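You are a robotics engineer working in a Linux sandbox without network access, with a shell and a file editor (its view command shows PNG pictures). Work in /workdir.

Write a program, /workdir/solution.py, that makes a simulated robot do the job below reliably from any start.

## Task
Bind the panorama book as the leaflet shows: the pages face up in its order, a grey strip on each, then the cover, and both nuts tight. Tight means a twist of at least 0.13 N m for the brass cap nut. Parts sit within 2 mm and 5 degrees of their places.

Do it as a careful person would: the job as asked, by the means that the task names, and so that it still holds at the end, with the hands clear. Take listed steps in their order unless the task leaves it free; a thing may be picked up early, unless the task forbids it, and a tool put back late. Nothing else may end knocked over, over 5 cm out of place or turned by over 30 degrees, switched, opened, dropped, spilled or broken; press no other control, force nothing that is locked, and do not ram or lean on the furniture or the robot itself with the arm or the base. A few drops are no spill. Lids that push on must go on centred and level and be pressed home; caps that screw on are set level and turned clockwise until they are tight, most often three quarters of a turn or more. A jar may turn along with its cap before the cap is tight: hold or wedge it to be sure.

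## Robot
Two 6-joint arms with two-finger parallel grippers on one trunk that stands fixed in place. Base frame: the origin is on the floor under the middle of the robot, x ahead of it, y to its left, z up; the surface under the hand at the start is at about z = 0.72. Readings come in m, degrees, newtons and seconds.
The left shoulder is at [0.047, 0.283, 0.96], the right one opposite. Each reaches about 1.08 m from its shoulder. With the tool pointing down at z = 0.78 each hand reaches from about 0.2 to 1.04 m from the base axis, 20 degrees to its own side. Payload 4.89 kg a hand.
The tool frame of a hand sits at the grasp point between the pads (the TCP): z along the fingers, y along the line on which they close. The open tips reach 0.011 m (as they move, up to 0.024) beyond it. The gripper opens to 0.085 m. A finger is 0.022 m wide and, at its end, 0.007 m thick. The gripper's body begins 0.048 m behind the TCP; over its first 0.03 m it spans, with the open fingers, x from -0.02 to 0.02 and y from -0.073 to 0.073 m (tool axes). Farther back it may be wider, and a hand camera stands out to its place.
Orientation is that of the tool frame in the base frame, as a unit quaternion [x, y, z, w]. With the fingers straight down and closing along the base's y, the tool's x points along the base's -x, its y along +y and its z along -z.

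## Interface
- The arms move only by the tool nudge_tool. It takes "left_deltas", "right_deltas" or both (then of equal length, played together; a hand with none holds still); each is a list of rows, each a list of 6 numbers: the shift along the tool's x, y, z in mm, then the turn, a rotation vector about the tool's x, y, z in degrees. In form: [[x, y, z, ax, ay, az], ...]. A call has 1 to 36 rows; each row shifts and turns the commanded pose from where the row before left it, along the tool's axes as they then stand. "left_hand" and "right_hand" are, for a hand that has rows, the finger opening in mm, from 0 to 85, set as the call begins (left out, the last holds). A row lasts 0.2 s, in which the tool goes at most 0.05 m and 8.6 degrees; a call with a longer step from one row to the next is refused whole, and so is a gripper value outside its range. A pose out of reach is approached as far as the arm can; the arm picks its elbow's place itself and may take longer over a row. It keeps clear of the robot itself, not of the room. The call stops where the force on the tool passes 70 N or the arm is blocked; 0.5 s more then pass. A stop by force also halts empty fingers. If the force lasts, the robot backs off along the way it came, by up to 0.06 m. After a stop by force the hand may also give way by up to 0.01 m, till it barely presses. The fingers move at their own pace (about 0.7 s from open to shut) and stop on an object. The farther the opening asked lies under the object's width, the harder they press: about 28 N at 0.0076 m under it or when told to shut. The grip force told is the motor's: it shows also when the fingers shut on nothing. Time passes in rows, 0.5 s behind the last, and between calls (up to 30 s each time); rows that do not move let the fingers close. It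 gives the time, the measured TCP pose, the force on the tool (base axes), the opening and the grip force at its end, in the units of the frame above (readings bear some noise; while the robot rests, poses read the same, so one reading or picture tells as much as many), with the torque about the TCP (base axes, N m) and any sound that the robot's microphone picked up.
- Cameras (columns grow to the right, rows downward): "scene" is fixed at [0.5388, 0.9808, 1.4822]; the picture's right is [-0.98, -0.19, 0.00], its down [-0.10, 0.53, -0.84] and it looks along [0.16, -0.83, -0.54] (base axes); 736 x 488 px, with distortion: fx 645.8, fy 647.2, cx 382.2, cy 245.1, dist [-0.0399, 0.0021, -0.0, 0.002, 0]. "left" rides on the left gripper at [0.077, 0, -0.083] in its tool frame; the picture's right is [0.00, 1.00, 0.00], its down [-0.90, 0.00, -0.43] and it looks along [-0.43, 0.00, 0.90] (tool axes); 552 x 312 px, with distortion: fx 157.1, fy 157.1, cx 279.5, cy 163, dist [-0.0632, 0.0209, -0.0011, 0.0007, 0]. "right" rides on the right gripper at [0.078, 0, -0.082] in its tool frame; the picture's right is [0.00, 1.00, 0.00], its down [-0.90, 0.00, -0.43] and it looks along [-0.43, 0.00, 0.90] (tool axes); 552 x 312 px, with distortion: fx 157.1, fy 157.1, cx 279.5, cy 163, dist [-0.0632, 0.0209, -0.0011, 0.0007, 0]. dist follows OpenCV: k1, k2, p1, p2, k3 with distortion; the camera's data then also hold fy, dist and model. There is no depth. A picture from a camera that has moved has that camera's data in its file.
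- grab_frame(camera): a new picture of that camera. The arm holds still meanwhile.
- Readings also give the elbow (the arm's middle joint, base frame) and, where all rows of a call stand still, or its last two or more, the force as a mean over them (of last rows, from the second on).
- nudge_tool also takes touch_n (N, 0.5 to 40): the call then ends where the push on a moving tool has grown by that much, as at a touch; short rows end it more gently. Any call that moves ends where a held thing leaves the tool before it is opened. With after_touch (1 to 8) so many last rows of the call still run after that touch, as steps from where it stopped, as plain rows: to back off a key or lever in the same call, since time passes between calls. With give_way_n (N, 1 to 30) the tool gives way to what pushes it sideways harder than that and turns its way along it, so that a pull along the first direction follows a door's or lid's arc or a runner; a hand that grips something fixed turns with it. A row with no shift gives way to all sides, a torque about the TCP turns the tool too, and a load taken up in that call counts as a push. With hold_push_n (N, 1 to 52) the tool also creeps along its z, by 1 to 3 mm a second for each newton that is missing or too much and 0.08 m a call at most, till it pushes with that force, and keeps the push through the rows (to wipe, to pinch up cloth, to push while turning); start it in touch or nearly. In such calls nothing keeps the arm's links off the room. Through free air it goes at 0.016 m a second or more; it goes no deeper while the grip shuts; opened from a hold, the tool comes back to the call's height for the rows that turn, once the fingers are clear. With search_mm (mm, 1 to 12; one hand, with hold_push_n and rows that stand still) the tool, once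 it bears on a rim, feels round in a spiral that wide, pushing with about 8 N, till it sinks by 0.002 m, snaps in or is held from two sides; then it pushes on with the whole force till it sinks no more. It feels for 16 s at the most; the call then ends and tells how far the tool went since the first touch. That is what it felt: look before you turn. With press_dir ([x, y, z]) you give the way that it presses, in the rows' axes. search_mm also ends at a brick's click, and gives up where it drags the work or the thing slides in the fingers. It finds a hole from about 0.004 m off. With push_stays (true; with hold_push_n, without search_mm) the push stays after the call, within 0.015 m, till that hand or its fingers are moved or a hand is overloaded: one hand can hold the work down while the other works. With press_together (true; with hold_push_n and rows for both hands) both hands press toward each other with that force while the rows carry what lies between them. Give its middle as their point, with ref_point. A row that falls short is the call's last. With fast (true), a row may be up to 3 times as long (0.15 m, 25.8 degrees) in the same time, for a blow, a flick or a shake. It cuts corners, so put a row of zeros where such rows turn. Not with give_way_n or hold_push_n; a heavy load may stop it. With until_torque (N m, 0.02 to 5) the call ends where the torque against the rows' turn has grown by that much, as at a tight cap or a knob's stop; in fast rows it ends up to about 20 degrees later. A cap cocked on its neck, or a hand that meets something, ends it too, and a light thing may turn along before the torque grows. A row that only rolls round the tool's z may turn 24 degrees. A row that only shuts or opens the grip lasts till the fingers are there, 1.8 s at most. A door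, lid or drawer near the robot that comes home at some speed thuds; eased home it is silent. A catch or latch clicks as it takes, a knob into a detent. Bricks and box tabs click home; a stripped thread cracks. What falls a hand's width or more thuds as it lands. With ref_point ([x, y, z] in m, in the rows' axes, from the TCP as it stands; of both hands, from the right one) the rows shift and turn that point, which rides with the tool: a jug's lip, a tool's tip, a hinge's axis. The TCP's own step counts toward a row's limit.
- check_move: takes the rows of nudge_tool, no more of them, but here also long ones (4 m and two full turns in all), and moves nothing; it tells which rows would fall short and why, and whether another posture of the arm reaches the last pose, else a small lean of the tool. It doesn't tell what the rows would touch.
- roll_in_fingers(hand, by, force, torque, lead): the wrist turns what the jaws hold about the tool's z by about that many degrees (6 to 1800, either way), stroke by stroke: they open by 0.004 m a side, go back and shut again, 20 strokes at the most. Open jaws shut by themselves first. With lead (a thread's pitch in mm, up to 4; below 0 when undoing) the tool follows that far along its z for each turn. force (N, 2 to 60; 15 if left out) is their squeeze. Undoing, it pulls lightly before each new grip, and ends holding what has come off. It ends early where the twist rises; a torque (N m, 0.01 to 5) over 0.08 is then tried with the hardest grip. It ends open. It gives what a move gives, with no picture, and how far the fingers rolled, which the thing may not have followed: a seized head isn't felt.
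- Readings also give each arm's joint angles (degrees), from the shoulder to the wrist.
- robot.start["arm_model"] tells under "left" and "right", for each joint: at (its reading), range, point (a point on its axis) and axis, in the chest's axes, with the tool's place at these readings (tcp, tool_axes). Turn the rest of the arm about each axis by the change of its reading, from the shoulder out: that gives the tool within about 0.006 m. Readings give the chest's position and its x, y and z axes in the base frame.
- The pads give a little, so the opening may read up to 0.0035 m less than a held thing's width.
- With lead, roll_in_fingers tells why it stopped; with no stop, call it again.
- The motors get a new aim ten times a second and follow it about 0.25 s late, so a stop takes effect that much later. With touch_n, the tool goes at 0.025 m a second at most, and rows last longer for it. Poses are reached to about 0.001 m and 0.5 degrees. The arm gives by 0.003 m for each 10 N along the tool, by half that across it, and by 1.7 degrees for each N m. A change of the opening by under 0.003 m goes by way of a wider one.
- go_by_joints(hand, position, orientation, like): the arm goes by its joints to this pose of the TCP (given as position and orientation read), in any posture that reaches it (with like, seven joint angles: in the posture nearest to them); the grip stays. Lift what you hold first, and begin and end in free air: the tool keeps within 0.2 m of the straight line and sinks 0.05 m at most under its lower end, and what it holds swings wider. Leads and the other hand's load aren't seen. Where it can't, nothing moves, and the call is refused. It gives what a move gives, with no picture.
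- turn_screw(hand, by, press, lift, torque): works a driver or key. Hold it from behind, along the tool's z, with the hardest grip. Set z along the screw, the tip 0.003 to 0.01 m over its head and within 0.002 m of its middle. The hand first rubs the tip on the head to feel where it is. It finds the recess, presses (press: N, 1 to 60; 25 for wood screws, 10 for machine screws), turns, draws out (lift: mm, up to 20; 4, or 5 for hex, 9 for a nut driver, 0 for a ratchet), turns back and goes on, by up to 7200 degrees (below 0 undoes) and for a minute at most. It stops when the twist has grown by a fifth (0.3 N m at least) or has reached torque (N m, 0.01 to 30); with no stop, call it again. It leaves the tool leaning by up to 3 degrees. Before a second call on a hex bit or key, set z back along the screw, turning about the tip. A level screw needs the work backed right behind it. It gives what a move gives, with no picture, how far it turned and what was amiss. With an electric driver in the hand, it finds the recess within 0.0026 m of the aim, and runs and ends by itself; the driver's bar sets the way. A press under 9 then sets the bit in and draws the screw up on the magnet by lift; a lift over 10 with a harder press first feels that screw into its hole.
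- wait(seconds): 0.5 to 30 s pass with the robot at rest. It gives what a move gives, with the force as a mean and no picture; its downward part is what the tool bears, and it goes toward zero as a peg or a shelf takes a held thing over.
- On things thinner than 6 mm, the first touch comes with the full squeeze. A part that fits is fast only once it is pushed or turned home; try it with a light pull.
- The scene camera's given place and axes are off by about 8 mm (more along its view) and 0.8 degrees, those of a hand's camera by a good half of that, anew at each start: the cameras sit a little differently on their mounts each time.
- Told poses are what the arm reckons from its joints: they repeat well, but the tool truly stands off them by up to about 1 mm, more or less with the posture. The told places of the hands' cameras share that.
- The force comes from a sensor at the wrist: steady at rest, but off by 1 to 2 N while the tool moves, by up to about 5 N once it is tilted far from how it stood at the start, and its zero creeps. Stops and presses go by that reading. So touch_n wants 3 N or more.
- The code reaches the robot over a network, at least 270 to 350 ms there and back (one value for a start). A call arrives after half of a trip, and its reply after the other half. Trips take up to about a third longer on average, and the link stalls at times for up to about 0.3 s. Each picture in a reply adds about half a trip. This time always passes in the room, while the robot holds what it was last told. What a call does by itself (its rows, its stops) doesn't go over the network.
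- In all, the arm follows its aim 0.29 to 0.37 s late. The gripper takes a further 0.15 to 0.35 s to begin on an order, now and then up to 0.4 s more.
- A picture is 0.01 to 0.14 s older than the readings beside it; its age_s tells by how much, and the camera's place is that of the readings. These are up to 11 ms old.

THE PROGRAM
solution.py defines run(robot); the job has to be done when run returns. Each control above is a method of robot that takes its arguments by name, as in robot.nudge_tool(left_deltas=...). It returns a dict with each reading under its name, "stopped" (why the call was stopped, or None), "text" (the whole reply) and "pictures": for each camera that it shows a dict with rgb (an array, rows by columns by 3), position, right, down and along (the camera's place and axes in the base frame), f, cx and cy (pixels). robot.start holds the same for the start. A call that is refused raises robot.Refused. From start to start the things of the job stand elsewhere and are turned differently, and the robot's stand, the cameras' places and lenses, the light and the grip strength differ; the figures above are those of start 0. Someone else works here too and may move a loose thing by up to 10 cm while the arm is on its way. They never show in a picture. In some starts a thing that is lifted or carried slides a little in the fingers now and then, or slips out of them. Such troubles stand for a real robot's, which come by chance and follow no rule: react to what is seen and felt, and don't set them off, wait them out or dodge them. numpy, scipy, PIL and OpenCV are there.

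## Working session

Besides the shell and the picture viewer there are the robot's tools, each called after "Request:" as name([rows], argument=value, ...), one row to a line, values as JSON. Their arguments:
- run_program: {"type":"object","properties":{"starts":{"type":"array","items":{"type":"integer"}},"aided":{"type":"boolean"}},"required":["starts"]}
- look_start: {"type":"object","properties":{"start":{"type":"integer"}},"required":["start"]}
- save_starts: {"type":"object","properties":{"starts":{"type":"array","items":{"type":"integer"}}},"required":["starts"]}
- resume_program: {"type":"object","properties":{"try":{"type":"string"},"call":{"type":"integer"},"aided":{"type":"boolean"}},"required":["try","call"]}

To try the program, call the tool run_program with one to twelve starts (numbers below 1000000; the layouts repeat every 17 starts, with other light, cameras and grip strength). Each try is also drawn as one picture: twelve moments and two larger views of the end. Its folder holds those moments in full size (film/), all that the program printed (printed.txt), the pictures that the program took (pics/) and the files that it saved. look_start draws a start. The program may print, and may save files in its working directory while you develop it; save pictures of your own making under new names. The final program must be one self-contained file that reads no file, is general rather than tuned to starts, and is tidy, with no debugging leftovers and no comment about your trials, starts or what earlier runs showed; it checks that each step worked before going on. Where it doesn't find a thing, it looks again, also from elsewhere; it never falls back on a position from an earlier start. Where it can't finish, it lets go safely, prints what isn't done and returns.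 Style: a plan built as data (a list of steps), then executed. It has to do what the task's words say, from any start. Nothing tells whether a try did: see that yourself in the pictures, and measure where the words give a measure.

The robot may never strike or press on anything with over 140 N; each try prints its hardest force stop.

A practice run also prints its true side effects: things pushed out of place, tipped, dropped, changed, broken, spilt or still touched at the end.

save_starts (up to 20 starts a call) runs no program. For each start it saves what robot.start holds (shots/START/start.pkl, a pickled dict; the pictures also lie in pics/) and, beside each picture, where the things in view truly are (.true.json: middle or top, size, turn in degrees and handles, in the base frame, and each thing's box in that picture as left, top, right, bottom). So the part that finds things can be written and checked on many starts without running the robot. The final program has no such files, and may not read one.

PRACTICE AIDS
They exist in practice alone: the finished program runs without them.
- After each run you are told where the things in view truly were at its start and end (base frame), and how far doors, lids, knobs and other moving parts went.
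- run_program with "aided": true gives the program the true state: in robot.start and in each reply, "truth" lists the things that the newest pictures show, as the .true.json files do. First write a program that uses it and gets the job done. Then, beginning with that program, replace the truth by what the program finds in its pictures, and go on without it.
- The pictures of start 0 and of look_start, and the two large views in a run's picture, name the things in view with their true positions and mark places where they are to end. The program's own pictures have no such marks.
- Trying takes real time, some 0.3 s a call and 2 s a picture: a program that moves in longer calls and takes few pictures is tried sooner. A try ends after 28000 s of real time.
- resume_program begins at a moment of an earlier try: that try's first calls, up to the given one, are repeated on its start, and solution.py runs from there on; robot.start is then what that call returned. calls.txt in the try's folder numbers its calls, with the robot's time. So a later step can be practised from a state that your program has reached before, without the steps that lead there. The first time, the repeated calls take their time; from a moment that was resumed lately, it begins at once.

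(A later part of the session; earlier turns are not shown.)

View /workdir/v/a.png

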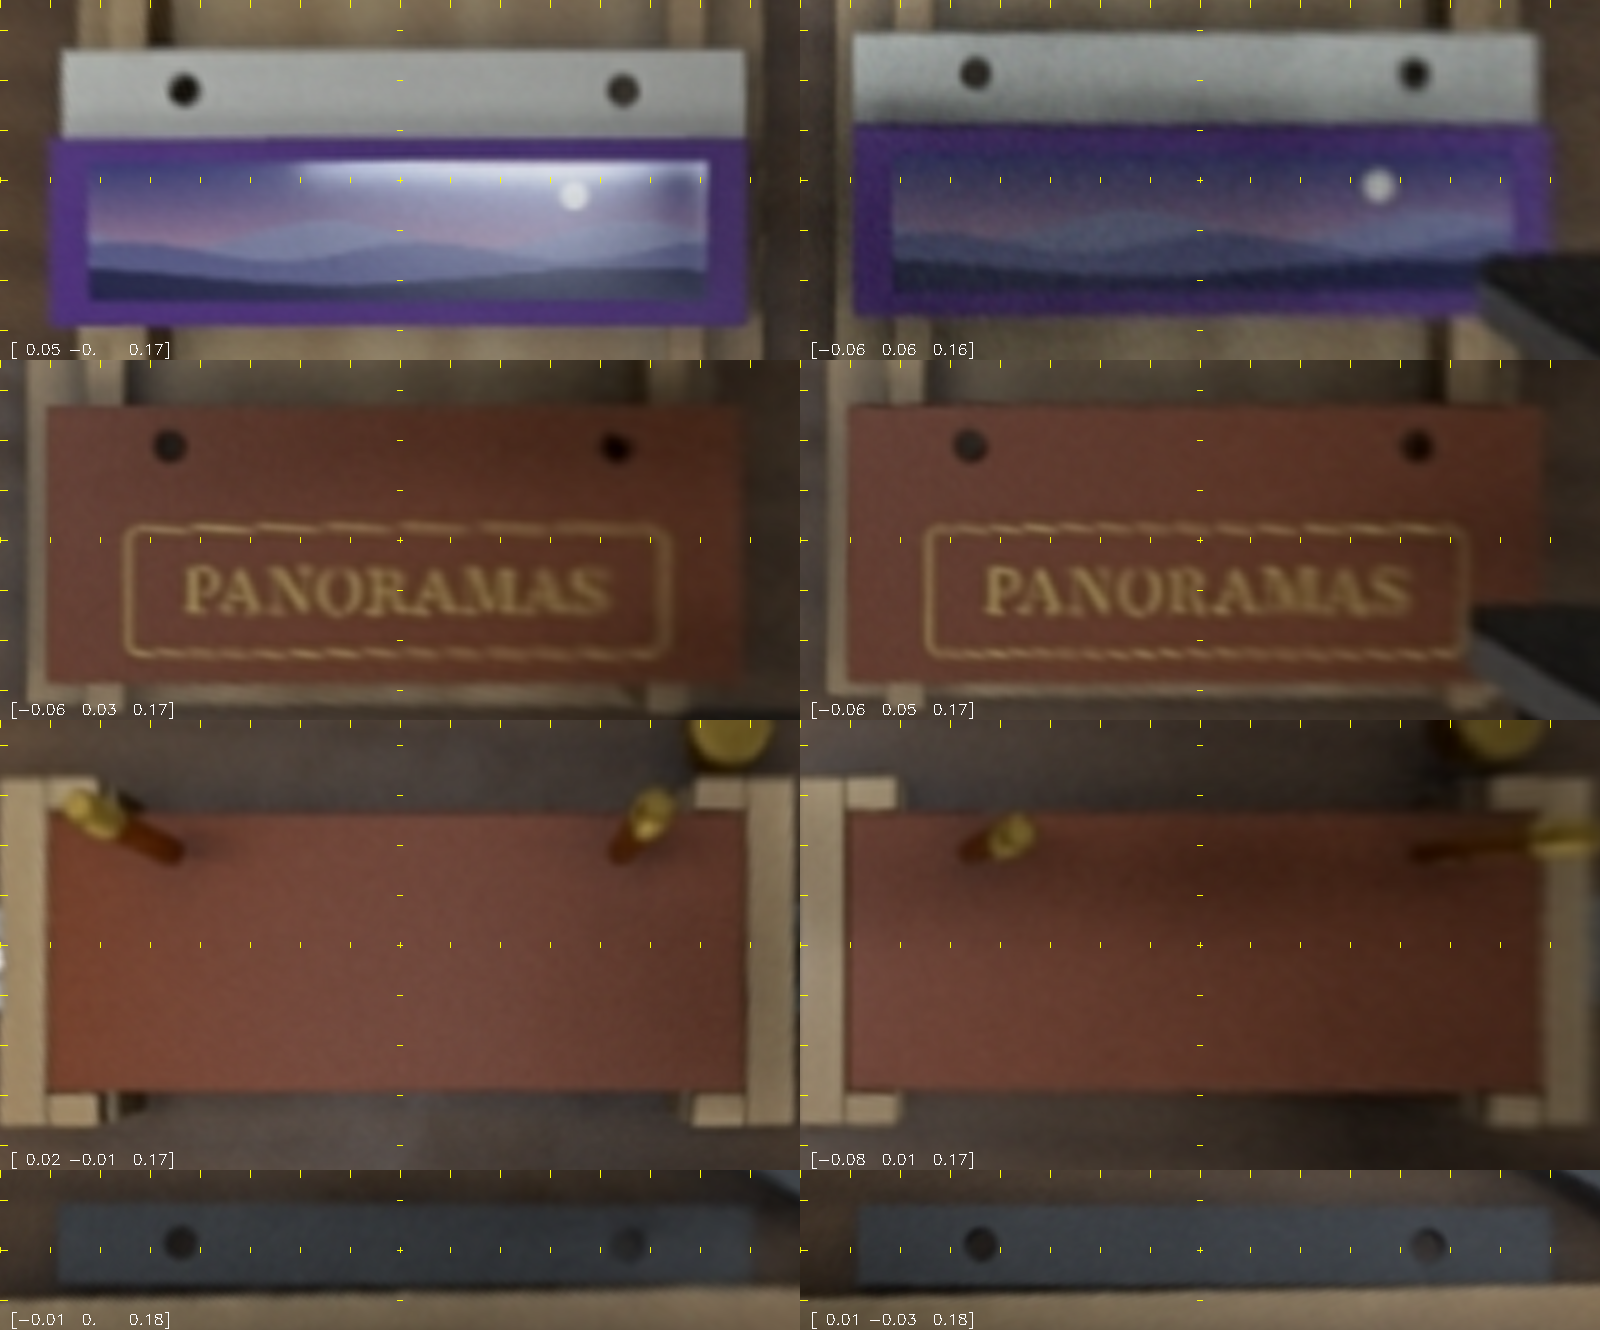

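```bash
cd /workdir; mkdir -p src; cat > src/10_base.py <<'EOF'
"""Binds the panorama book: five pages with a strip on each, the cover, two cap nuts.

The hand cameras are calibrated on the spot, the loose parts are found by colour and measured by
fitting their edges, and each step of PLAN is then picked, threaded on the posts and checked.
Lengths are in mm and poses are 4 x 4 matrices in the base frame unless said otherwise.
"""
import itertools
from dataclasses import dataclass, field

import cv2
import numpy as np
from scipy.optimize import least_squares
from scipy.spatial.transform import Rotation

PAGE_ORDER = ("red", "yellow", "green", "blue", "purple")
PLAN = ([{"do": "thread", "part": part} for page in PAGE_ORDER for part in (page, "strip")]
        + [{"do": "thread", "part": "cover"},
           {"do": "screw", "part": "nut", "post": 0},
           {"do": "screw", "part": "nut", "post": 1}])

TABLE = 720.0
UP = np.array([0.0, 0.0, 1.0])


class Trouble(Exception):
    """A step did not work out as it should."""


# ---------------------------------------------------------------------------------- geometry

def pose(position=(0, 0, 0), axes=None):
    matrix = np.eye(4)
    matrix[:3, 3] = position
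    if axes is not None:
        matrix[:3, :3] = axes
    return matrix


def turn(axis, degrees):
    return pose(axes=Rotation.from_euler(axis, degrees, degrees=True).as_matrix())


def twist(vector):
    """The pose for a shift and a rotation vector (radians)."""
    return pose(vector[:3], Rotation.from_rotvec(vector[3:6]).as_matrix())


def untwist(matrix):
    return np.r_[matrix[:3, 3], Rotation.from_matrix(matrix[:3, :3]).as_rotvec()]


def inverse(matrix):
    return pose(-matrix[:3, :3].T @ matrix[:3, 3], matrix[:3, :3].T)


def apply(matrix, points):
    return np.asarray(points, float) @ matrix[:3, :3].T + matrix[:3, 3]


def shifted(matrix, shift):
    return pose(shift) @ matrix


def unit(vectors):
    return vectors / np.maximum(np.linalg.norm(vectors, axis=-1, keepdims=True), 1e-12)


def wrap(degrees):
    return (degrees + 180.0) % 360.0 - 180.0


def heading(matrix):
    return np.degrees(np.arctan2(matrix[1, 0], matrix[0, 0]))


def slope(matrix):
    """Angle between the pose's z axis and the vertical, whichever way up."""
    return np.degrees(np.arccos(min(1.0, abs(matrix[2, 2]))))


def lattice(*axes):
    return np.stack(np.meshgrid(*axes, indexing="ij"), -1).reshape(-1, len(axes)).astype(float)


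def corners(box):
    return lattice(box[0:2], box[2:4], box[4:6])


FINGERS_DOWN = turn("y", 180)


def tool_pose(position, yaw, lean=(0.0, 0.0)):
    """Fingers down, turned by yaw, then leant by a level rotation vector (radians)."""
    return twist(np.r_[position, lean, 0.0]) @ turn("z", yaw) @ FINGERS_DOWN


def yaw_and_lean(tool):
    axis = np.cross(-UP, tool[:3, 2])
    lean = unit(axis) * np.arccos(np.clip(-tool[2, 2], -1, 1))
    return heading(twist(np.r_[0, 0, 0, -lean]) @ tool @ FINGERS_DOWN), lean[:2]


def tip_reach(opening):
    """How far the finger tips stand beyond the TCP; they swing forward as they close."""
    return float(np.interp(opening, (0, 16, 26, 40, 48, 56, 63, 70, 78, 85),
                           (24.0, 24.3, 23.8, 22.5, 21.3, 19.8, 18.2, 16.3, 13.6, 10.8)))

EOF
cat > src/40_arm.py <<'EOF'
# -------------------------------------------------------------------------------------- arms

STILL = [0.0] * 6
WRIST_LIMIT = 168.0


class Arm:
    """One arm with its gripper and camera. `aim` follows the pose that the arm is told."""

    def __init__(self, robot, side):
        self.robot, self.side, self.reading = robot, side, robot.start
        model = robot.start["arm_model"][side]
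        joints = (np.array(model["point"]) + robot.start["chest position"]) * 1000
        across = np.array(model["axis"][1])
        links = np.diff(joints[2:5], axis=0)
        self.base = joints[0]
        self.span = np.linalg.norm(links - np.outer(links @ across, across), axis=1).sum()
        self.offset = (joints[5] - joints[0]) @ across
        self.wrist_link = abs((joints[6] - joints[5]) @ model["axis"][5])
        self.hand_length = np.linalg.norm((np.array(model["tcp"]) - model["point"][6]) * 1000) + self.wrist_link
        self.aim = self.measured()
        self.camera = Camera(robot.start["pictures"][side], self.aim)

    def measured(self):
        axes = Rotation.from_quat(self.reading[self.side + "_orientation"]).as_matrix()
        return pose(np.array(self.reading[self.side + "_position"]) * 1000, axes)

    @property
    def opening(self):
        return self.reading[self.side + "_gripper_width"] * 1000

    @property
    def force(self):
        return np.array(self.reading.get(self.side + "_mean force", self.reading[self.side + "_wrist_force"]))

    def posture(self, tool):
        """Spare reach, turn of the last joint, bearing of the arm and the two wrist centres."""
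        along = tool[:3, 2]
        outer = tool[:3, 3] - self.hand_length * along
        ray = (outer - self.base)[:2]
        bearing = np.arctan2(ray[1], ray[0]) - np.arcsin(self.offset / np.linalg.norm(ray))
        ahead = np.array([np.cos(bearing), np.sin(bearing), 0.0])
        across = np.array([-ahead[1], ahead[0], 0.0])
        link = unit(np.array([-along[2] * across[1], along[2] * across[0],
                              along[0] * across[1] - along[1] * across[0]]))
        inner = outer - self.wrist_link * link
        spare = self.span - np.hypot((inner - self.base) @ ahead, inner[2] - self.base[2])
        roll = np.degrees(np.arctan2(-link @ tool[:3, 1], -link @ tool[:3, 0]))
        return spare, roll, np.degrees(bearing), inner, outer

    def reaches(self, tool, spare=3.0):
        room, roll = self.posture(tool)[:2]
        return room >= spare and abs(roll) <= WRIST_LIMIT

    def outward(self, point):
        return unit(np.r_[(point - self.base)[:2], 0.0])

    def drawn_in(self, tool, spare=3.0):
        """The pose, moved toward the shoulder as far as it takes to be within reach."""
        for _ in range(4):
            lack = spare - self.posture(tool)[0]
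            if lack > 0:
                tool = shifted(tool, -lack * self.outward(tool[:3, 3]))
        return tool

    def between(self, start, end, step, angle):
        """Poses from start to end; the wrist turns the way that its joint allows."""
        ends = []
        for tool in (start, end):
            yaw, lean = yaw_and_lean(tool)
            _, roll, bearing = self.posture(tool)[:3]
            ends.append(np.r_[tool[:3, 3], roll + bearing + wrap(yaw - roll - bearing), lean])
        change = ends[1] - ends[0]
        swing = np.hypot(change[3], np.degrees(np.linalg.norm(change[4:])))
        count = max(1, int(np.ceil(max(np.linalg.norm(change[:3]) / step, swing / angle))))
        states = (ends[0] + change * i / count for i in range(1, count))
        return [self.drawn_in(tool_pose(s[:3], s[3], s[4:]), 1.0) for s in states] + [end]

    def move(self, *targets, opening=None, step=44.0, touch=None, still=1):
        """Goes through the targets. Returns why the arm stopped short, or None."""
        path = [self.aim]
        for target in targets:
            path += self.between(path[-1], target, step, 7.5)
        path += [path[-1]] * (0 if touch else still)
        while len(path) > 1:
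            part, path = path[:37], path[36:]
            steps = [untwist(inverse(a) @ b) for a, b in zip(part, part[1:])]
            options = {self.side + "_deltas": [np.r_[s[:3], np.degrees(s[3:])].tolist() for s in steps]}
            if opening is not None:
                options[self.side + "_hand"] = float(opening)
            if touch:
                options["touch_n"] = touch
            self.reading = self.robot.nudge_tool(**options)
            self.aim = part[-1]
            if self.reading["stopped"] or np.linalg.norm((self.measured() - self.aim)[:3, 3]) > 8:
                self.aim = self.measured()
                return self.reading["stopped"] or "fell short"
        return None

    def grip(self, opening):
        self.move(opening=opening)

    def look(self):
        picture = self.robot.grab_frame(camera=self.side)["pictures"][self.side]
        return View(picture, self.camera, self.opening, self.measured()[:3, 3])

EOF
cat > src/20_camera.py <<'EOF'
# ----------------------------------------------------------------------------------- cameras

def told_pose(picture):
    axes = Rotation.from_matrix(np.c_[picture["right"], picture["down"], picture["along"]])
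    return pose(np.array(picture["position"]) * 1000, axes.as_matrix())


class Camera:
    """A hand camera: its place on the gripper as told, and as calibrated."""

    def __init__(self, picture, tool):
        self.told = inverse(tool) @ told_pose(picture)
        self.mount = self.told.copy()


class View:
    def __init__(self, picture, camera, opening, reading):
        self.camera = camera
EOF
cat > dev/rec.py <<'EOF'

# ---- DEV ----
import pickle as _pk, time as _tm, sys as _sys, traceback as _tb
class Rec:
    def __init__(s,r):
        s._r=r; s.start=r.start; s.Refused=r.Refused; s.log=[('start',{},s._strip(r.start),'')]; s.tag=''; s.truth={}; s._note(r.start)
    def _note(s,r):
        for t in r.get('truth') or []: s.truth[(t['name'],tuple(t['centre']))]=t
    def _strip(s,r):
        r=dict(r); r['pictures']={c:{k:v for k,v in p.items() if k!='rgb'} for c,p in (r.get('pictures') or {}).items()}; return r
    def __getattr__(s,n):
        f=getattr(s._r,n)
        def g(**k):
            r=f(**k); s._note(r); s.log.append((n,k,s._strip(r),s.tag)); return r
        return g
_run=run
def run(robot):
    rec=Rec(robot); out=_sys.stdout; f=open('out.txt','w'); t0=_tm.time(); c0=_tm.process_time()
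    class W:
        def write(s,t): f.write(t if t=='\n' or t==' ' or not s.nl else '[%d] '%(len(rec.log)-1)+t); s.nl=t.endswith('\n')
        def flush(s): pass
        nl=True
    _sys.stdout=W()
    try: _run(rec)
    except Exception: f.write(_tb.format_exc()); print(_tb.format_exc()[-600:],file=out)
    finally:
        _sys.stdout=out; f.close(); _pk.dump(rec.log,open('rec.pkl','wb'))
        print(open('out.txt').read()[-200:],'real %.0f cpu %.0f'%(_tm.time()-t0,_tm.process_time()-c0))
EOF
cat > dev/collect.py <<'EOF'
SURVEY = {"right": ((600,-430,0,0),(740,-430,0,0),(840,-430,0,15),(830,-170,0,18),(730,-170,0,0),(600,-170,0,0),(720,-290,90,0),(760,-160,-90,0)),
          "left": ((600,280,0,0),(740,280,0,0),(840,280,0,15),(810,50,0,22),(720,50,0,0),(600,50,0,0),(720,40,90,0),(760,220,-90,0))}
def run(robot):
    arms={s:Arm(robot,s) for s in ('left','right')}
    park={'left':tool_pose((500,600,1020),0),'right':tool_pose((500,-600,1020),0)}
    arms['left'].move(park['left'])
    done=set()
    for h in ('right','left'):
        a=arms[h]
        for x,y,yaw,lean in SURVEY[h]:
            T=tool_pose((0,0,0),yaw,np.radians(lean)*np.cross(a.outward(np.array([x,y,0.])),UP)[:2]); T=shifted(T,np.array([x,y,975])-(T@a.camera.told)[:3,3])
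            T2=a.drawn_in(T,8); why=a.move(T2); robot.tag='survey'; a.look(); print(h,x,y,T2[:3,3].round(),(T2-T)[:3,3].round(),why,(a.measured()-a.aim)[:3,3].round(1),np.round(a.posture(a.aim)[:2],1),a.reading[h+'_joint angles'])
        things=[t for t in robot.truth.values() if any(k in t['name'] for k in ('album page','spacer','album cover','nut')) and ((t['centre'][1]>0)==(h=='left') or 'back' in t['name'])]
        for t in sorted(things,key=lambda t:t['centre'][1]):
            c=np.array(t['centre'])*1000; best=None
            if 'back' in t['name'] and np.linalg.norm((c-a.base)[:2])>980: continue
            for lean in range(0,45,5):
                for yaw in (t['yaw'],t['yaw']+180):
                    P=[twist(np.r_[c[:2],735,np.radians(lean)*np.cross(a.outward(c),UP)])@turn('z',yaw)@pose((52,s*55,78))@FINGERS_DOWN for s in (-1,1)]
                    P=[shifted(p,UP*max(0,812-p[2,3])) for p in P]
                    if all(a.reaches(p,6) for p in P):
                        cost=lean*10+abs(a.posture(P[0])[1]-a.posture(a.aim)[1])
                        if best is None or cost<best[0]: best=(cost,P,lean)
            if best is None: print('no view',t['name']); continue
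            for p in best[1]:
                why=a.move(p); robot.tag=t['name']+str(t['centre']); a.look(); print(h,t['name'],best[2],why,(a.measured()-a.aim)[:3,3].round(1),np.round(a.posture(a.aim)[:2],1),a.reading[h+'_joint angles'])
        a.move(shifted(a.aim,UP*100),park[h])
EOF
cat src/10_base.py src/20_camera.py src/40_arm.py dev/collect.py dev/rec.py > solution.py; df -h /workdir | tail -1
```

```text
/dev/vda        252G  1.6G   80G   2% /
```

Request:
run_program(starts=[22], aided=true)

```text
start 22: the program ran to its end; ended at 146 s after 91 calls; force stops 0; side effects: none; picture: runs/006_start22/film.png
truly, at the start (base frame, m): red album page middle [0.915, 0.092, 0.74], turned 109.0 degrees; spacer strip middle [1.007, -0.069, 0.722], turned 80.0 degrees; yellow album page middle [0.805, -0.435, 0.74], turned -90.0 degrees; spacer strip middle [0.663, -0.222, 0.722], turned 89.0 degrees; green album page middle [0.703, -0.057, 0.74], turned -61.0 degrees; spacer strip middle [0.645, -0.148, 0.726], turned -122.0 degrees; blue album page middle [0.95, -0.356, 0.735], turned -127.0 degrees; spacer strip middle [0.769, -0.252, 0.736], turned 15.0 degrees; purple album page middle [0.805, 0.035, 0.74], turned -90.0 degrees; spacer strip middle [0.797, -0.159, 0.735], turned 90.0 degrees; front album cover middle [0.717, -0.435, 0.739], turned -90.0 degrees; brass cap nut middle [0.866, -0.072, 0.726], turned -148.0 degrees; brass cap nut middle [0.939, -0.27, 0.726], turned 51.0 degrees; page rest middle [0.805, 0.035, 0.728], turned -90.0 degrees; strip rest middle [0.748, -0.2, 0.728], turned 0.0 degrees; cover rest middle [0.805, -0.435, 0.728], turned -90.0 degrees
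truly, at the end (base frame, m): red album page middle [0.915, 0.092, 0.74], turned 109.0 degrees; spacer strip middle [1.007, -0.069, 0.722], turned 80.0 degrees; yellow album page middle [0.805, -0.435, 0.74], turned -90.0 degrees; spacer strip middle [0.663, -0.222, 0.722], turned 89.0 degrees; green album page middle [0.703, -0.057, 0.74], turned -61.0 degrees; spacer strip middle [0.645, -0.148, 0.726], turned -122.0 degrees; blue album page middle [0.95, -0.356, 0.735], turned -127.0 degrees; spacer strip middle [0.769, -0.252, 0.736], turned 15.0 degrees; purple album page middle [0.805, 0.035, 0.74], turned -90.0 degrees; spacer strip middle [0.797, -0.159, 0.735], turned 90.0 degrees; front album cover middle [0.717, -0.435, 0.739], turned -90.0 degrees; brass cap nut middle [0.866, -0.072, 0.726], turned -148.0 degrees; brass cap nut middle [0.939, -0.27, 0.726], turned 51.0 degrees; pen ring middle [0.72, 0.6, 0.728], turned -78.0 degrees; green clip cup middle [0.72, 0.495, 0.741], turned -90.0 degrees
bum page 15 None [-1.1  0.8  1.1] [ 94.3 -54. ] [16.8, 58.4, 0.0, 56.1, 129.6, 88.8, -53.8]
[90] left red album page 15 None [-0.8  0.8  0.3] [ 14.1 -58. ] [12.7, 73.8, 0.0, 22.1, 110.8, 87.8, -57.9]
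 real 116 cpu 1
```

```bash
cd /workdir; cut -c1-170 runs/006*/out.txt | awk 'NR<=14 || NR%3==0'
```

```text
[3] right 600 -430 [ 676. -431.  892.] [0. 0. 0.] None [ 0.4 -0.5 -0.1] [286.   13.5] [-13.6, 24.1, 0.0, 99.0, 123.1, 90.0, -13.6]
[5] right 740 -430 [ 816. -431.  892.] [0. 0. 0.] None [ 0.4 -0.2 -0.3] [149.5  11. ] [-11.0, 41.4, 0.0, 70.3, 111.7, 90.0, -11.0]
[7] right 840 -430 [ 935. -431.  914.] [0. 0. 0.] None [ 0.1 -0.1  0.2] [93.6  9.9] [-10.2, 50.6, 0.0, 55.3, 120.6, 87.6, -9.9]
[9] right 830 -170 [ 928. -164.  918.] [0. 0. 0.] None [ 0.2 -0.5 -0.1] [76.4 -7.6] [7.0, 53.8, 0.0, 49.9, 121.5, 86.8, 7.8]
[11] right 730 -170 [ 806. -171.  892.] [0. 0. 0.] None [ 0.7 -0.1  0.3] [119.6  -8.7] [8.6, 45.6, 0.0, 62.8, 108.5, 89.9, 8.9]
[13] right 600 -170 [ 676. -171.  892.] [0. 0. 0.] None [0.5 0.1 0.2] [239.  -10.4] [10.4, 29.8, 0.0, 89.9, 119.8, 90.0, 10.7]
[15] right 720 -290 [ 721. -214.  892.] [0. 0. 0.] None [ 0.8 -0.4  0.1] [212.4  83.8] [6.2, 33.3, 0.0, 84.2, 117.2, 90.0, -83.5]
[17] right 760 -160 [ 759. -236.  892.] [0. 0. 0.] None [0.4 0.6 0.1] [182.3 -94. ] [4.1, 37.0, 0.0, 78.0, 114.9, 90.0, 94.1]
[19] right yellow album page 0 None [ 0.1 -0.2 -0.2] [229.2 -73.3] [-16.7, 39.0, 0.0, 88.0, 126.8, 90.0, 73.2]
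[21] right yellow album page 0 None [-0.2 -0.1 -0.2] [119.  -75.6] [-14.4, 52.3, 0.0, 62.6, 114.7, 90.0, 75.5]
[23] right front album cover 0 None [ 0.5 -0.4  0. ] [317.2 -70.9] [-19.1, 29.7, 0.0, 104.6, 134.4, 90.0, 70.8]
[25] right front album cover 0 None [ 0.3  0.3 -0.3] [207.1 -73.8] [-16.1, 41.5, 0.0, 83.3, 124.7, 90.0, 73.8]
[27] right blue album page 0 None [ 0.2  0.  -0.1] [ 105.1 -121.5] [-5.6, 54.3, 0.0, 58.6, 112.8, 89.8, 121.7]
[29] right blue album page 0 None [ 0.5 -0.4 -0.4] [  18.7 -117.8] [-9.3, 71.8, 0.0, 23.8, 95.4, 89.8, 118.0]
[31] right brass cap nut 0 None [ 0.9 -0.3 -0.1] [ 105.4 -129.7] [0.7, 54.2, 0.0, 59.0, 113.4, 89.9, 129.7]
[37] right spacer strip 0 None [0.5 0.1 0.1] [140.8   7.4] [7.6, 49.3, 0.0, 68.4, 117.9, 89.9, -7.1]
[43] right back album cover 5 None [ 0.5 -0.6 -0.4] [23.8 81.4] [8.5, 70.5, 0.0, 27.0, 102.2, 89.4, -81.1]
[49] right spacer strip 0 None [0.6 0.2 0.2] [171.6  75.6] [14.4, 45.4, 0.0, 75.8, 121.5, 90.0, -75.3]
[55] right brass cap nut 5 None [ 0.3 -0.4 -0.4] [10.8 20. ] [11.9, 74.8, 0.0, 18.3, 98.0, 89.0, -20.2]
[61] right spacer strip 25 None [-0.3 -0.6  0.5] [  20.7 -108.3] [7.1, 75.1, 0.0, 26.1, 125.6, 84.6, 108.3]
[68] left 600 280 [677. 280. 892.] [0. 0. 0.] None [-0.5  0.8  1. ] [270.    0.5] [0.5, 25.9, 0.0, 96.0, 121.8, 90.1, 0.5]
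[74] left 810 50 [911.  39. 924.] [0. 0. 0.] None [-0.8  0.7  0.5] [63.6 15.6] [14.8, 56.5, 0.0, 45.7, 123.8, 85.8, 15.6]
[80] left 720 40 [720. 117. 892.] [0. 0. 0.] None [-0.1  1.3  1. ] [179.5 104. ] [13.9, 37.1, 0.0, 77.6, 114.7, 89.9, 103.6]
[86] left purple album page 0 None [-1.   0.5  0.4] [  9.9 -69.8] [20.2, 74.5, 0.0, 18.0, 92.4, 90.1, -69.6]
```

Request:
run_program(starts=[17,18,19,20,21,23,24,25], aided=true)

```text
start 17: the program ran to its end; ended at 152 s after 95 calls; force stops 0; side effects: none; picture: runs/007_start17/film.png
truly, at the start (base frame, m): red album page middle [0.666, -0.019, 0.74], turned 8.0 degrees; spacer strip middle [0.666, 0.055, 0.728], turned -18.0 degrees; yellow album page middle [0.768, -0.318, 0.74], turned -91.0 degrees; spacer strip middle [0.94, 0.146, 0.729], turned -92.0 degrees; green album page middle [0.912, 0.135, 0.734], turned 49.0 degrees; spacer strip middle [0.679, -0.068, 0.739], turned -1.0 degrees; blue album page middle [0.903, -0.306, 0.733], turned 75.0 degrees; spacer strip middle [0.589, 0.082, 0.722], turned 78.0 degrees; purple album page middle [0.724, 0.275, 0.732], turned -174.0 degrees; spacer strip middle [0.733, -0.116, 0.739], turned -124.0 degrees; front album cover middle [0.665, -0.355, 0.737], turned 79.0 degrees; brass cap nut middle [0.92, -0.115, 0.726], turned -41.0 degrees; brass cap nut middle [0.898, -0.004, 0.726], turned 76.0 degrees; page rest middle [0.755, 0.185, 0.728], turned -90.0 degrees; cover rest middle [0.768, -0.318, 0.728], turned -91.0 degrees; yellow felt pen middle [0.8, 0.576, 0.795], turned -90.0 degrees
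truly, at the end (base frame, m): red album page middle [0.666, -0.019, 0.74], turned 8.0 degrees; spacer strip middle [0.666, 0.055, 0.728], turned -18.0 degrees; yellow album page middle [0.768, -0.318, 0.74], turned -91.0 degrees; spacer strip middle [0.94, 0.146, 0.729], turned -92.0 degrees; green album page middle [0.912, 0.135, 0.734], turned 49.0 degrees; spacer strip middle [0.679, -0.068, 0.739], turned -1.0 degrees; blue album page middle [0.903, -0.306, 0.733], turned 75.0 degrees; spacer strip middle [0.589, 0.082, 0.722], turned 78.0 degrees; purple album page middle [0.724, 0.275, 0.732], turned -174.0 degrees; spacer strip middle [0.733, -0.116, 0.739], turned -124.0 degrees; front album cover middle [0.665, -0.355, 0.737], turned 79.0 degrees; brass cap nut middle [0.92, -0.115, 0.726], turned -41.0 degrees; brass cap nut middle [0.898, -0.004, 0.726], turned 76.0 degrees; red clip cup middle [0.67, 0.56, 0.741], turned -90.0 degrees; green clip cup middle [0.67, 0.645, 0.741], turned -90.0 degrees; pen ring middle [0.67, 0.75, 0.728], turned -78.0 degrees
 album page 0 None [ 0.3 -0.1  1. ] [174.9  10.7] [4.7, 45.1, 0.0, 76.2, 121.3, 89.9, 10.6]
[94] left purple album page 0 None [ 0.4 -0.1  1. ] [207.2   2. ] [-4.0, 41.3, 0.0, 83.3, 124.6, 89.9, 1.8]
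 real 128 cpu 1

start 18: the program ran to its end; ended at 150 s after 95 calls; force stops 2, the hardest at 110 N; side effects: none; picture: runs/007_start18/film.png
truly, at the start (base frame, m): red album page middle [0.898, 0.252, 0.733], turned 88.0 degrees; spacer strip middle [0.698, 0.093, 0.739], turned 0.0 degrees; yellow album page middle [0.708, -0.128, 0.733], turned -24.0 degrees; spacer strip middle [0.6, 0.041, 0.722], turned 95.0 degrees; green album page middle [0.712, 0.302, 0.738], turned -68.0 degrees; spacer strip middle [0.766, 0.109, 0.738], turned 172.0 degrees; blue album page middle [0.883, -0.258, 0.736], turned 107.0 degrees; spacer strip middle [0.914, 0.104, 0.723], turned 10.0 degrees; purple album page middle [0.691, 0.012, 0.74], turned -150.0 degrees; spacer strip middle [0.825, -0.098, 0.738], turned 31.0 degrees; front album cover middle [0.661, -0.349, 0.737], turned 114.0 degrees; brass cap nut middle [0.909, -0.123, 0.726], turned -69.0 degrees; brass cap nut middle [0.922, -0.023, 0.726], turned -61.0 degrees; cover rest middle [0.755, -0.286, 0.728], turned -71.0 degrees; page rest middle [0.756, 0.269, 0.728], turned -93.0 degrees; strip rest middle [0.698, 0.0, 0.728], turned 0.0 degrees
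truly, at the end (base frame, m): red album page middle [0.898, 0.252, 0.733], turned 88.0 degrees; spacer strip middle [0.698, 0.093, 0.739], turned 0.0 degrees; yellow album page middle [0.708, -0.128, 0.733], turned -24.0 degrees; spacer strip middle [0.6, 0.041, 0.722], turned 95.0 degrees; green album page middle [0.712, 0.302, 0.738], turned -68.0 degrees; spacer strip middle [0.766, 0.109, 0.738], turned 172.0 degrees; blue album page middle [0.883, -0.258, 0.736], turned 107.0 degrees; spacer strip middle [0.914, 0.104, 0.723], turned 10.0 degrees; purple album page middle [0.691, 0.012, 0.74], turned -150.0 degrees; spacer strip middle [0.825, -0.098, 0.738], turned 31.0 degrees; front album cover middle [0.661, -0.349, 0.737], turned 114.0 degrees; brass cap nut middle [0.909, -0.123, 0.726], turned -69.0 degrees; brass cap nut middle [0.922, -0.023, 0.726], turned -61.0 degrees; back album cover middle [0.84, 0.0, 0.757], turned -90.0 degrees; album leaflet middle [1.113, 0.039, 0.853], turned -88.0 degrees; strip rest middle [0.698, 0.0, 0.728], turned 0.0 degrees
um page 0 None [ 0.5  0.2 -0.6] [237.  104.8] [-7.1, 38.2, 0.0, 89.5, 127.7, 90.2, 104.6]
[94] left green album page 0 None [ 0.3  0.6 -0.3] [334.4 107.7] [-4.3, 28.0, 0.0, 107.7, 135.7, 90.3, 107.3]
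 real 130 cpu 1

start 19: the program ran to its end; ended at 131 s after 95 calls; force stops 0; side effects: none; picture: runs/007_start19/film.png
truly, at the start (base frame, m): red album page middle [0.877, 0.312, 0.74], turned 2.0 degrees; spacer strip middle [0.694, 0.055, 0.739], turned -3.0 degrees; yellow album page middle [0.677, -0.109, 0.742], turned -23.0 degrees; spacer strip middle [0.691, 0.008, 0.739], turned -3.0 degrees; green album page middle [0.661, 0.27, 0.74], turned -96.0 degrees; spacer strip middle [0.907, 0.163, 0.722], turned 94.0 degrees; blue album page middle [0.884, -0.307, 0.74], turned 76.0 degrees; spacer strip middle [0.685, -0.084, 0.739], turned -8.0 degrees; purple album page middle [0.748, 0.261, 0.74], turned -96.0 degrees; spacer strip middle [0.917, -0.016, 0.722], turned 76.0 degrees; front album cover middle [0.697, -0.283, 0.735], turned 176.0 degrees; brass cap nut middle [0.861, 0.132, 0.726], turned -73.0 degrees; brass cap nut middle [0.935, 0.108, 0.726], turned 54.0 degrees; page rest middle [0.748, 0.261, 0.728], turned -96.0 degrees; cover rest middle [0.771, -0.287, 0.728], turned -108.0 degrees; back album cover middle [0.84, 0.0, 0.757], turned -90.0 degrees
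truly, at the end (base frame, m): red album page middle [0.877, 0.312, 0.74], turned 2.0 degrees; spacer strip middle [0.694, 0.055, 0.739], turned -3.0 degrees; yellow album page middle [0.677, -0.109, 0.742], turned -23.0 degrees; spacer strip middle [0.691, 0.008, 0.739], turned -3.0 degrees; green album page middle [0.661, 0.27, 0.74], turned -96.0 degrees; spacer strip middle [0.907, 0.163, 0.722], turned 94.0 degrees; blue album page middle [0.884, -0.307, 0.74], turned 76.0 degrees; spacer strip middle [0.685, -0.084, 0.739], turned -8.0 degrees; purple album page middle [0.748, 0.261, 0.74], turned -96.0 degrees; spacer strip middle [0.917, -0.016, 0.722], turned 76.0 degrees; front album cover middle [0.697, -0.283, 0.735], turned 176.0 degrees; brass cap nut middle [0.861, 0.132, 0.726], turned -73.0 degrees; brass cap nut middle [0.935, 0.108, 0.726], turned 54.0 degrees; back album cover middle [0.84, 0.0, 0.757], turned -90.0 degrees; album leaflet middle [1.12, -0.035, 0.853], turned -92.0 degrees; strip rest middle [0.688, -0.039, 0.728], turned -3.0 degrees
eft red album page 0 None [-0.6  0.7  0.3] [35.7  3.8] [1.8, 66.4, 0.0, 34.6, 101.2, 90.2, 3.7]
[94] left red album page 0 None [-0.8  0.4 -0.3] [52.9 -3.5] [-5.5, 62.6, 0.0, 42.3, 105.2, 90.1, -3.5]
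 real 121 cpu 1

start 20: the program ran to its end; ended at 144 s after 95 calls; force stops 0; side effects: none; picture: runs/007_start20/film.png
truly, at the start (base frame, m): red album page middle [0.866, 0.179, 0.74], turned 56.0 degrees; spacer strip middle [0.656, 0.003, 0.735], turned -100.0 degrees; yellow album page middle [0.714, -0.049, 0.736], turned -118.0 degrees; spacer strip middle [0.7, 0.122, 0.731], turned 171.0 degrees; green album page middle [0.662, 0.146, 0.74], turned -89.0 degrees; spacer strip middle [0.6, -0.04, 0.722], turned 89.0 degrees; blue album page middle [0.917, -0.083, 0.723], turned -91.0 degrees; spacer strip middle [0.605, 0.142, 0.722], turned 84.0 degrees; purple album page middle [0.745, 0.275, 0.738], turned -85.0 degrees; spacer strip middle [0.628, -0.165, 0.731], turned -116.0 degrees; front album cover middle [0.827, -0.331, 0.734], turned -96.0 degrees; brass cap nut middle [0.816, -0.101, 0.726], turned 12.0 degrees; brass cap nut middle [0.899, 0.04, 0.726], turned -138.0 degrees; page rest middle [0.755, 0.235, 0.728], turned -90.0 degrees; cover rest middle [0.755, -0.235, 0.728], turned -90.0 degrees; strip rest middle [0.698, 0.0, 0.728], turned 0.0 degrees
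truly, at the end (base frame, m): red album page middle [0.866, 0.179, 0.74], turned 56.0 degrees; spacer strip middle [0.656, 0.003, 0.735], turned -100.0 degrees; yellow album page middle [0.714, -0.049, 0.736], turned -118.0 degrees; spacer strip middle [0.7, 0.122, 0.731], turned 171.0 degrees; green album page middle [0.662, 0.146, 0.74], turned -89.0 degrees; spacer strip middle [0.6, -0.04, 0.722], turned 89.0 degrees; blue album page middle [0.917, -0.083, 0.723], turned -91.0 degrees; spacer strip middle [0.605, 0.142, 0.722], turned 84.0 degrees; purple album page middle [0.745, 0.275, 0.738], turned -85.0 degrees; spacer strip middle [0.628, -0.165, 0.731], turned -116.0 degrees; front album cover middle [0.827, -0.331, 0.734], turned -96.0 degrees; brass cap nut middle [0.816, -0.101, 0.726], turned 12.0 degrees; brass cap nut middle [0.899, 0.04, 0.726], turned -138.0 degrees; back album cover middle [0.84, 0.0, 0.757], turned -90.0 degrees; album leaflet middle [1.099, 0.0, 0.853], turned -90.0 degrees; strip rest middle [0.698, 0.0, 0.728], turned 0.0 degrees
lbum page 0 None [-0.7  0.1  1.5] [256.5 -79. ] [6.2, 35.7, 0.0, 93.7, 129.6, 90.4, -78.6]
[94] left purple album page 0 None [-0.7  0.7  1.3] [153.3 -80.6] [4.4, 47.5, 0.0, 71.7, 119.3, 90.0, -80.5]
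 real 129 cpu 1

start 21: the program ran to its end; ended at 147 s after 95 calls; force stops 0; side effects: none; picture: runs/007_start21/film.png
truly, at the start (base frame, m): red album page middle [0.912, 0.216, 0.737], turned -133.0 degrees; spacer strip middle [0.76, 0.081, 0.722], turned 176.0 degrees; yellow album page middle [0.88, -0.297, 0.732], turned 38.0 degrees; spacer strip middle [0.694, -0.153, 0.739], turned 172.0 degrees; green album page middle [0.708, 0.179, 0.74], turned -87.0 degrees; spacer strip middle [0.698, -0.05, 0.739], turned 0.0 degrees; blue album page middle [0.681, 0.026, 0.74], turned -28.0 degrees; spacer strip middle [0.727, -0.188, 0.722], turned 7.0 degrees; purple album page middle [0.785, 0.238, 0.74], turned 87.0 degrees; spacer strip middle [0.723, -0.137, 0.736], turned 170.0 degrees; front album cover middle [0.696, -0.283, 0.735], turned 147.0 degrees; brass cap nut middle [0.637, 0.224, 0.726], turned -50.0 degrees; brass cap nut middle [0.946, -0.156, 0.726], turned -81.0 degrees; cover rest middle [0.733, -0.294, 0.728], turned -93.0 degrees; page rest middle [0.795, 0.183, 0.728], turned -87.0 degrees; strip rest middle [0.698, -0.05, 0.728], turned 0.0 degrees
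truly, at the end (base frame, m): red album page middle [0.912, 0.216, 0.737], turned -133.0 degrees; spacer strip middle [0.76, 0.081, 0.722], turned 176.0 degrees; yellow album page middle [0.88, -0.297, 0.732], turned 38.0 degrees; spacer strip middle [0.694, -0.153, 0.739], turned 172.0 degrees; green album page middle [0.708, 0.179, 0.74], turned -87.0 degrees; spacer strip middle [0.698, -0.05, 0.739], turned 0.0 degrees; blue album page middle [0.681, 0.026, 0.74], turned -28.0 degrees; spacer strip middle [0.727, -0.188, 0.722], turned 7.0 degrees; purple album page middle [0.785, 0.238, 0.74], turned 87.0 degrees; spacer strip middle [0.723, -0.137, 0.736], turned 170.0 degrees; front album cover middle [0.696, -0.283, 0.735], turned 147.0 degrees; brass cap nut middle [0.637, 0.224, 0.726], turned -50.0 degrees; brass cap nut middle [0.946, -0.156, 0.726], turned -81.0 degrees
lbum page 0 None [-0.4  0.1 -0.3] [216.1 -84.8] [8.2, 40.4, 0.0, 85.4, 125.7, 90.2, -84.8]
[94] left purple album page 0 None [-1.1  0.2 -0.4] [109.3 -85.6] [7.4, 53.5, 0.0, 60.2, 113.7, 89.8, -85.6]
 real 130 cpu 1

start 23: the program ran to its end; ended at 149 s after 95 calls; force stops 0; side effects: none; picture: runs/007_start23/film.png
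truly, at the start (base frame, m): red album page middle [0.867, 0.28, 0.734], turned -92.0 degrees; spacer strip middle [0.66, 0.144, 0.738], turned -140.0 degrees; yellow album page middle [0.733, -0.282, 0.74], turned -91.0 degrees; spacer strip middle [0.867, 0.111, 0.726], turned -14.0 degrees; green album page middle [0.693, 0.272, 0.735], turned 180.0 degrees; spacer strip middle [0.621, -0.1, 0.722], turned 91.0 degrees; blue album page middle [0.809, -0.332, 0.739], turned -90.0 degrees; spacer strip middle [0.781, -0.056, 0.728], turned 91.0 degrees; purple album page middle [0.66, 0.029, 0.739], turned 176.0 degrees; spacer strip middle [0.705, -0.147, 0.739], turned 1.0 degrees; front album cover middle [0.623, -0.264, 0.739], turned -65.0 degrees; brass cap nut middle [0.933, 0.053, 0.726], turned -52.0 degrees; brass cap nut middle [0.902, -0.003, 0.726], turned 28.0 degrees; page rest middle [0.737, 0.199, 0.728], turned -85.0 degrees; cover rest middle [0.733, -0.282, 0.728], turned -91.0 degrees; strip rest middle [0.704, -0.053, 0.728], turned 1.0 degrees
truly, at the end (base frame, m): red album page middle [0.867, 0.28, 0.734], turned -92.0 degrees; spacer strip middle [0.66, 0.144, 0.738], turned -140.0 degrees; yellow album page middle [0.733, -0.282, 0.74], turned -91.0 degrees; spacer strip middle [0.867, 0.111, 0.726], turned -14.0 degrees; green album page middle [0.693, 0.272, 0.735], turned 180.0 degrees; spacer strip middle [0.621, -0.1, 0.722], turned 91.0 degrees; blue album page middle [0.809, -0.332, 0.739], turned -90.0 degrees; spacer strip middle [0.781, -0.056, 0.728], turned 91.0 degrees; purple album page middle [0.66, 0.029, 0.739], turned 176.0 degrees; spacer strip middle [0.705, -0.147, 0.739], turned 1.0 degrees; front album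 cover middle [0.623, -0.264, 0.739], turned -65.0 degrees; brass cap nut middle [0.933, 0.053, 0.726], turned -52.0 degrees; brass cap nut middle [0.902, -0.003, 0.726], turned 28.0 degrees
 red album page 0 None [0.2 0.7 0.6] [148.2 -87.8] [4.2, 48.4, 0.0, 69.9, 118.1, 90.1, -87.9]
[94] left red album page 0 None [ 0.3  0.9 -0.4] [ 39.9 -88. ] [3.9, 66.1, 0.0, 35.3, 101.1, 90.1, -88.2]
 real 126 cpu 1

start 24: the program ran to its end; ended at 149 s after 95 calls; force stops 2, the hardest at 75 N; side effects: none; picture: runs/007_start24/film.png
truly, at the start (base frame, m): red album page middle [0.925, 0.17, 0.723], turned 62.0 degrees; spacer strip middle [0.59, 0.211, 0.722], turned -91.0 degrees; yellow album page middle [0.717, -0.084, 0.74], turned -14.0 degrees; spacer strip middle [0.655, 0.097, 0.736], turned -36.0 degrees; green album page middle [0.67, 0.24, 0.74], turned -90.0 degrees; spacer strip middle [0.713, -0.121, 0.73], turned 1.0 degrees; blue album page middle [0.907, -0.31, 0.736], turned -13.0 degrees; spacer strip middle [0.714, 0.026, 0.736], turned 47.0 degrees; purple album page middle [0.81, 0.163, 0.738], turned -89.0 degrees; spacer strip middle [0.932, -0.132, 0.722], turned -108.0 degrees; front album cover middle [0.631, -0.246, 0.736], turned -87.0 degrees; brass cap nut middle [0.952, 0.123, 0.726], turned 119.0 degrees; brass cap nut middle [0.899, 0.04, 0.726], turned 149.0 degrees; cover rest middle [0.761, -0.246, 0.728], turned -89.0 degrees; page rest middle [0.758, 0.24, 0.728], turned -90.0 degrees; strip rest middle [0.689, 0.017, 0.728], turned 2.0 degrees
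truly, at the end (base frame, m): red album page middle [0.925, 0.17, 0.723], turned 62.0 degrees; spacer strip middle [0.59, 0.211, 0.722], turned -91.0 degrees; yellow album page middle [0.717, -0.084, 0.74], turned -14.0 degrees; spacer strip middle [0.655, 0.097, 0.736], turned -36.0 degrees; green album page middle [0.67, 0.24, 0.74], turned -90.0 degrees; spacer strip middle [0.713, -0.121, 0.73], turned 1.0 degrees; blue album page middle [0.907, -0.31, 0.736], turned -13.0 degrees; spacer strip middle [0.714, 0.026, 0.736], turned 47.0 degrees; purple album page middle [0.81, 0.163, 0.738], turned -89.0 degrees; spacer strip middle [0.932, -0.132, 0.722], turned -108.0 degrees; front album cover middle [0.631, -0.246, 0.736], turned -87.0 degrees; brass cap nut middle [0.952, 0.123, 0.726], turned 119.0 degrees; brass cap nut middle [0.899, 0.04, 0.726], turned 149.0 degrees; back album cover middle [0.84, 0.0, 0.757], turned -90.0 degrees; album leaflet middle [1.118, 0.117, 0.853], turned -94.0 degrees; cover rest middle [0.761, -0.246, 0.728], turned -89.0 degrees
lbum page 0 None [-0.1  0.3  0.2] [245.   89.5] [-0.5, 37.2, 0.0, 91.2, 128.3, 90.1, 89.5]
[94] left green album page 0 None [-0.3  0.3  0.6] [353.4  89.4] [-0.6, 25.9, 0.0, 111.1, 137.0, 90.1, 89.4]
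 real 132 cpu 1

start 25: the program ran to its end; ended at 148 s after 95 calls; force stops 0; side effects: none; picture: runs/007_start25/film.png
truly, at the start (base frame, m): red album page middle [0.707, 0.144, 0.742], turned -7.0 degrees; spacer strip middle [0.817, 0.264, 0.737], turned -120.0 degrees; yellow album page middle [0.777, -0.334, 0.74], turned -81.0 degrees; spacer strip middle [0.682, 0.016, 0.736], turned -8.0 degrees; green album page middle [0.911, 0.148, 0.723], turned -90.0 degrees; spacer strip middle [0.667, 0.149, 0.735], turned 167.0 degrees; blue album page middle [0.863, -0.263, 0.74], turned 116.0 degrees; spacer strip middle [0.711, -0.096, 0.739], turned 3.0 degrees; purple album page middle [0.698, -0.07, 0.742], turned -32.0 degrees; spacer strip middle [0.913, -0.06, 0.722], turned -99.0 degrees; front album cover middle [0.681, -0.298, 0.739], turned 93.0 degrees; brass cap nut middle [0.992, -0.072, 0.726], turned 90.0 degrees; brass cap nut middle [0.985, 0.002, 0.726], turned 15.0 degrees; cover rest middle [0.777, -0.334, 0.728], turned -81.0 degrees; page rest middle [0.751, 0.193, 0.728], turned -88.0 degrees; strip rest middle [0.708, -0.049, 0.728], turned 3.0 degrees
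truly, at the end (base frame, m): red album page middle [0.707, 0.144, 0.742], turned -7.0 degrees; spacer strip middle [0.817, 0.264, 0.737], turned -120.0 degrees; yellow album page middle [0.777, -0.334, 0.74], turned -81.0 degrees; spacer strip middle [0.682, 0.016, 0.736], turned -8.0 degrees; green album page middle [0.911, 0.148, 0.723], turned -90.0 degrees; spacer strip middle [0.667, 0.149, 0.735], turned 167.0 degrees; blue album page middle [0.863, -0.263, 0.74], turned 116.0 degrees; spacer strip middle [0.711, -0.096, 0.739], turned 3.0 degrees; purple album page middle [0.698, -0.07, 0.742], turned -32.0 degrees; spacer strip middle [0.913, -0.06, 0.722], turned -99.0 degrees; front album cover middle [0.681, -0.298, 0.739], turned 93.0 degrees; brass cap nut middle [0.992, -0.072, 0.726], turned 90.0 degrees; brass cap nut middle [0.985, 0.002, 0.726], turned 15.0 degrees; red clip cup middle [0.67, 0.56, 0.741], turned -90.0 degrees; green clip cup middle [0.67, 0.645, 0.741], turned -90.0 degrees; pen ring middle [0.67, 0.75, 0.728], turned -78.0 degrees
] left spacer strip 0 None [-0.6  1.1 -0.3] [79.5 60.3] [0.3, 58.1, 0.0, 51.3, 109.5, 90.2, 60.5]
[94] left spacer strip 0 None [-0.7  1.3 -0.1] [182.  56.] [-4.0, 44.1, 0.0, 78.4, 122.6, 90.1, 56.2]
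 real 126 cpu 1
```

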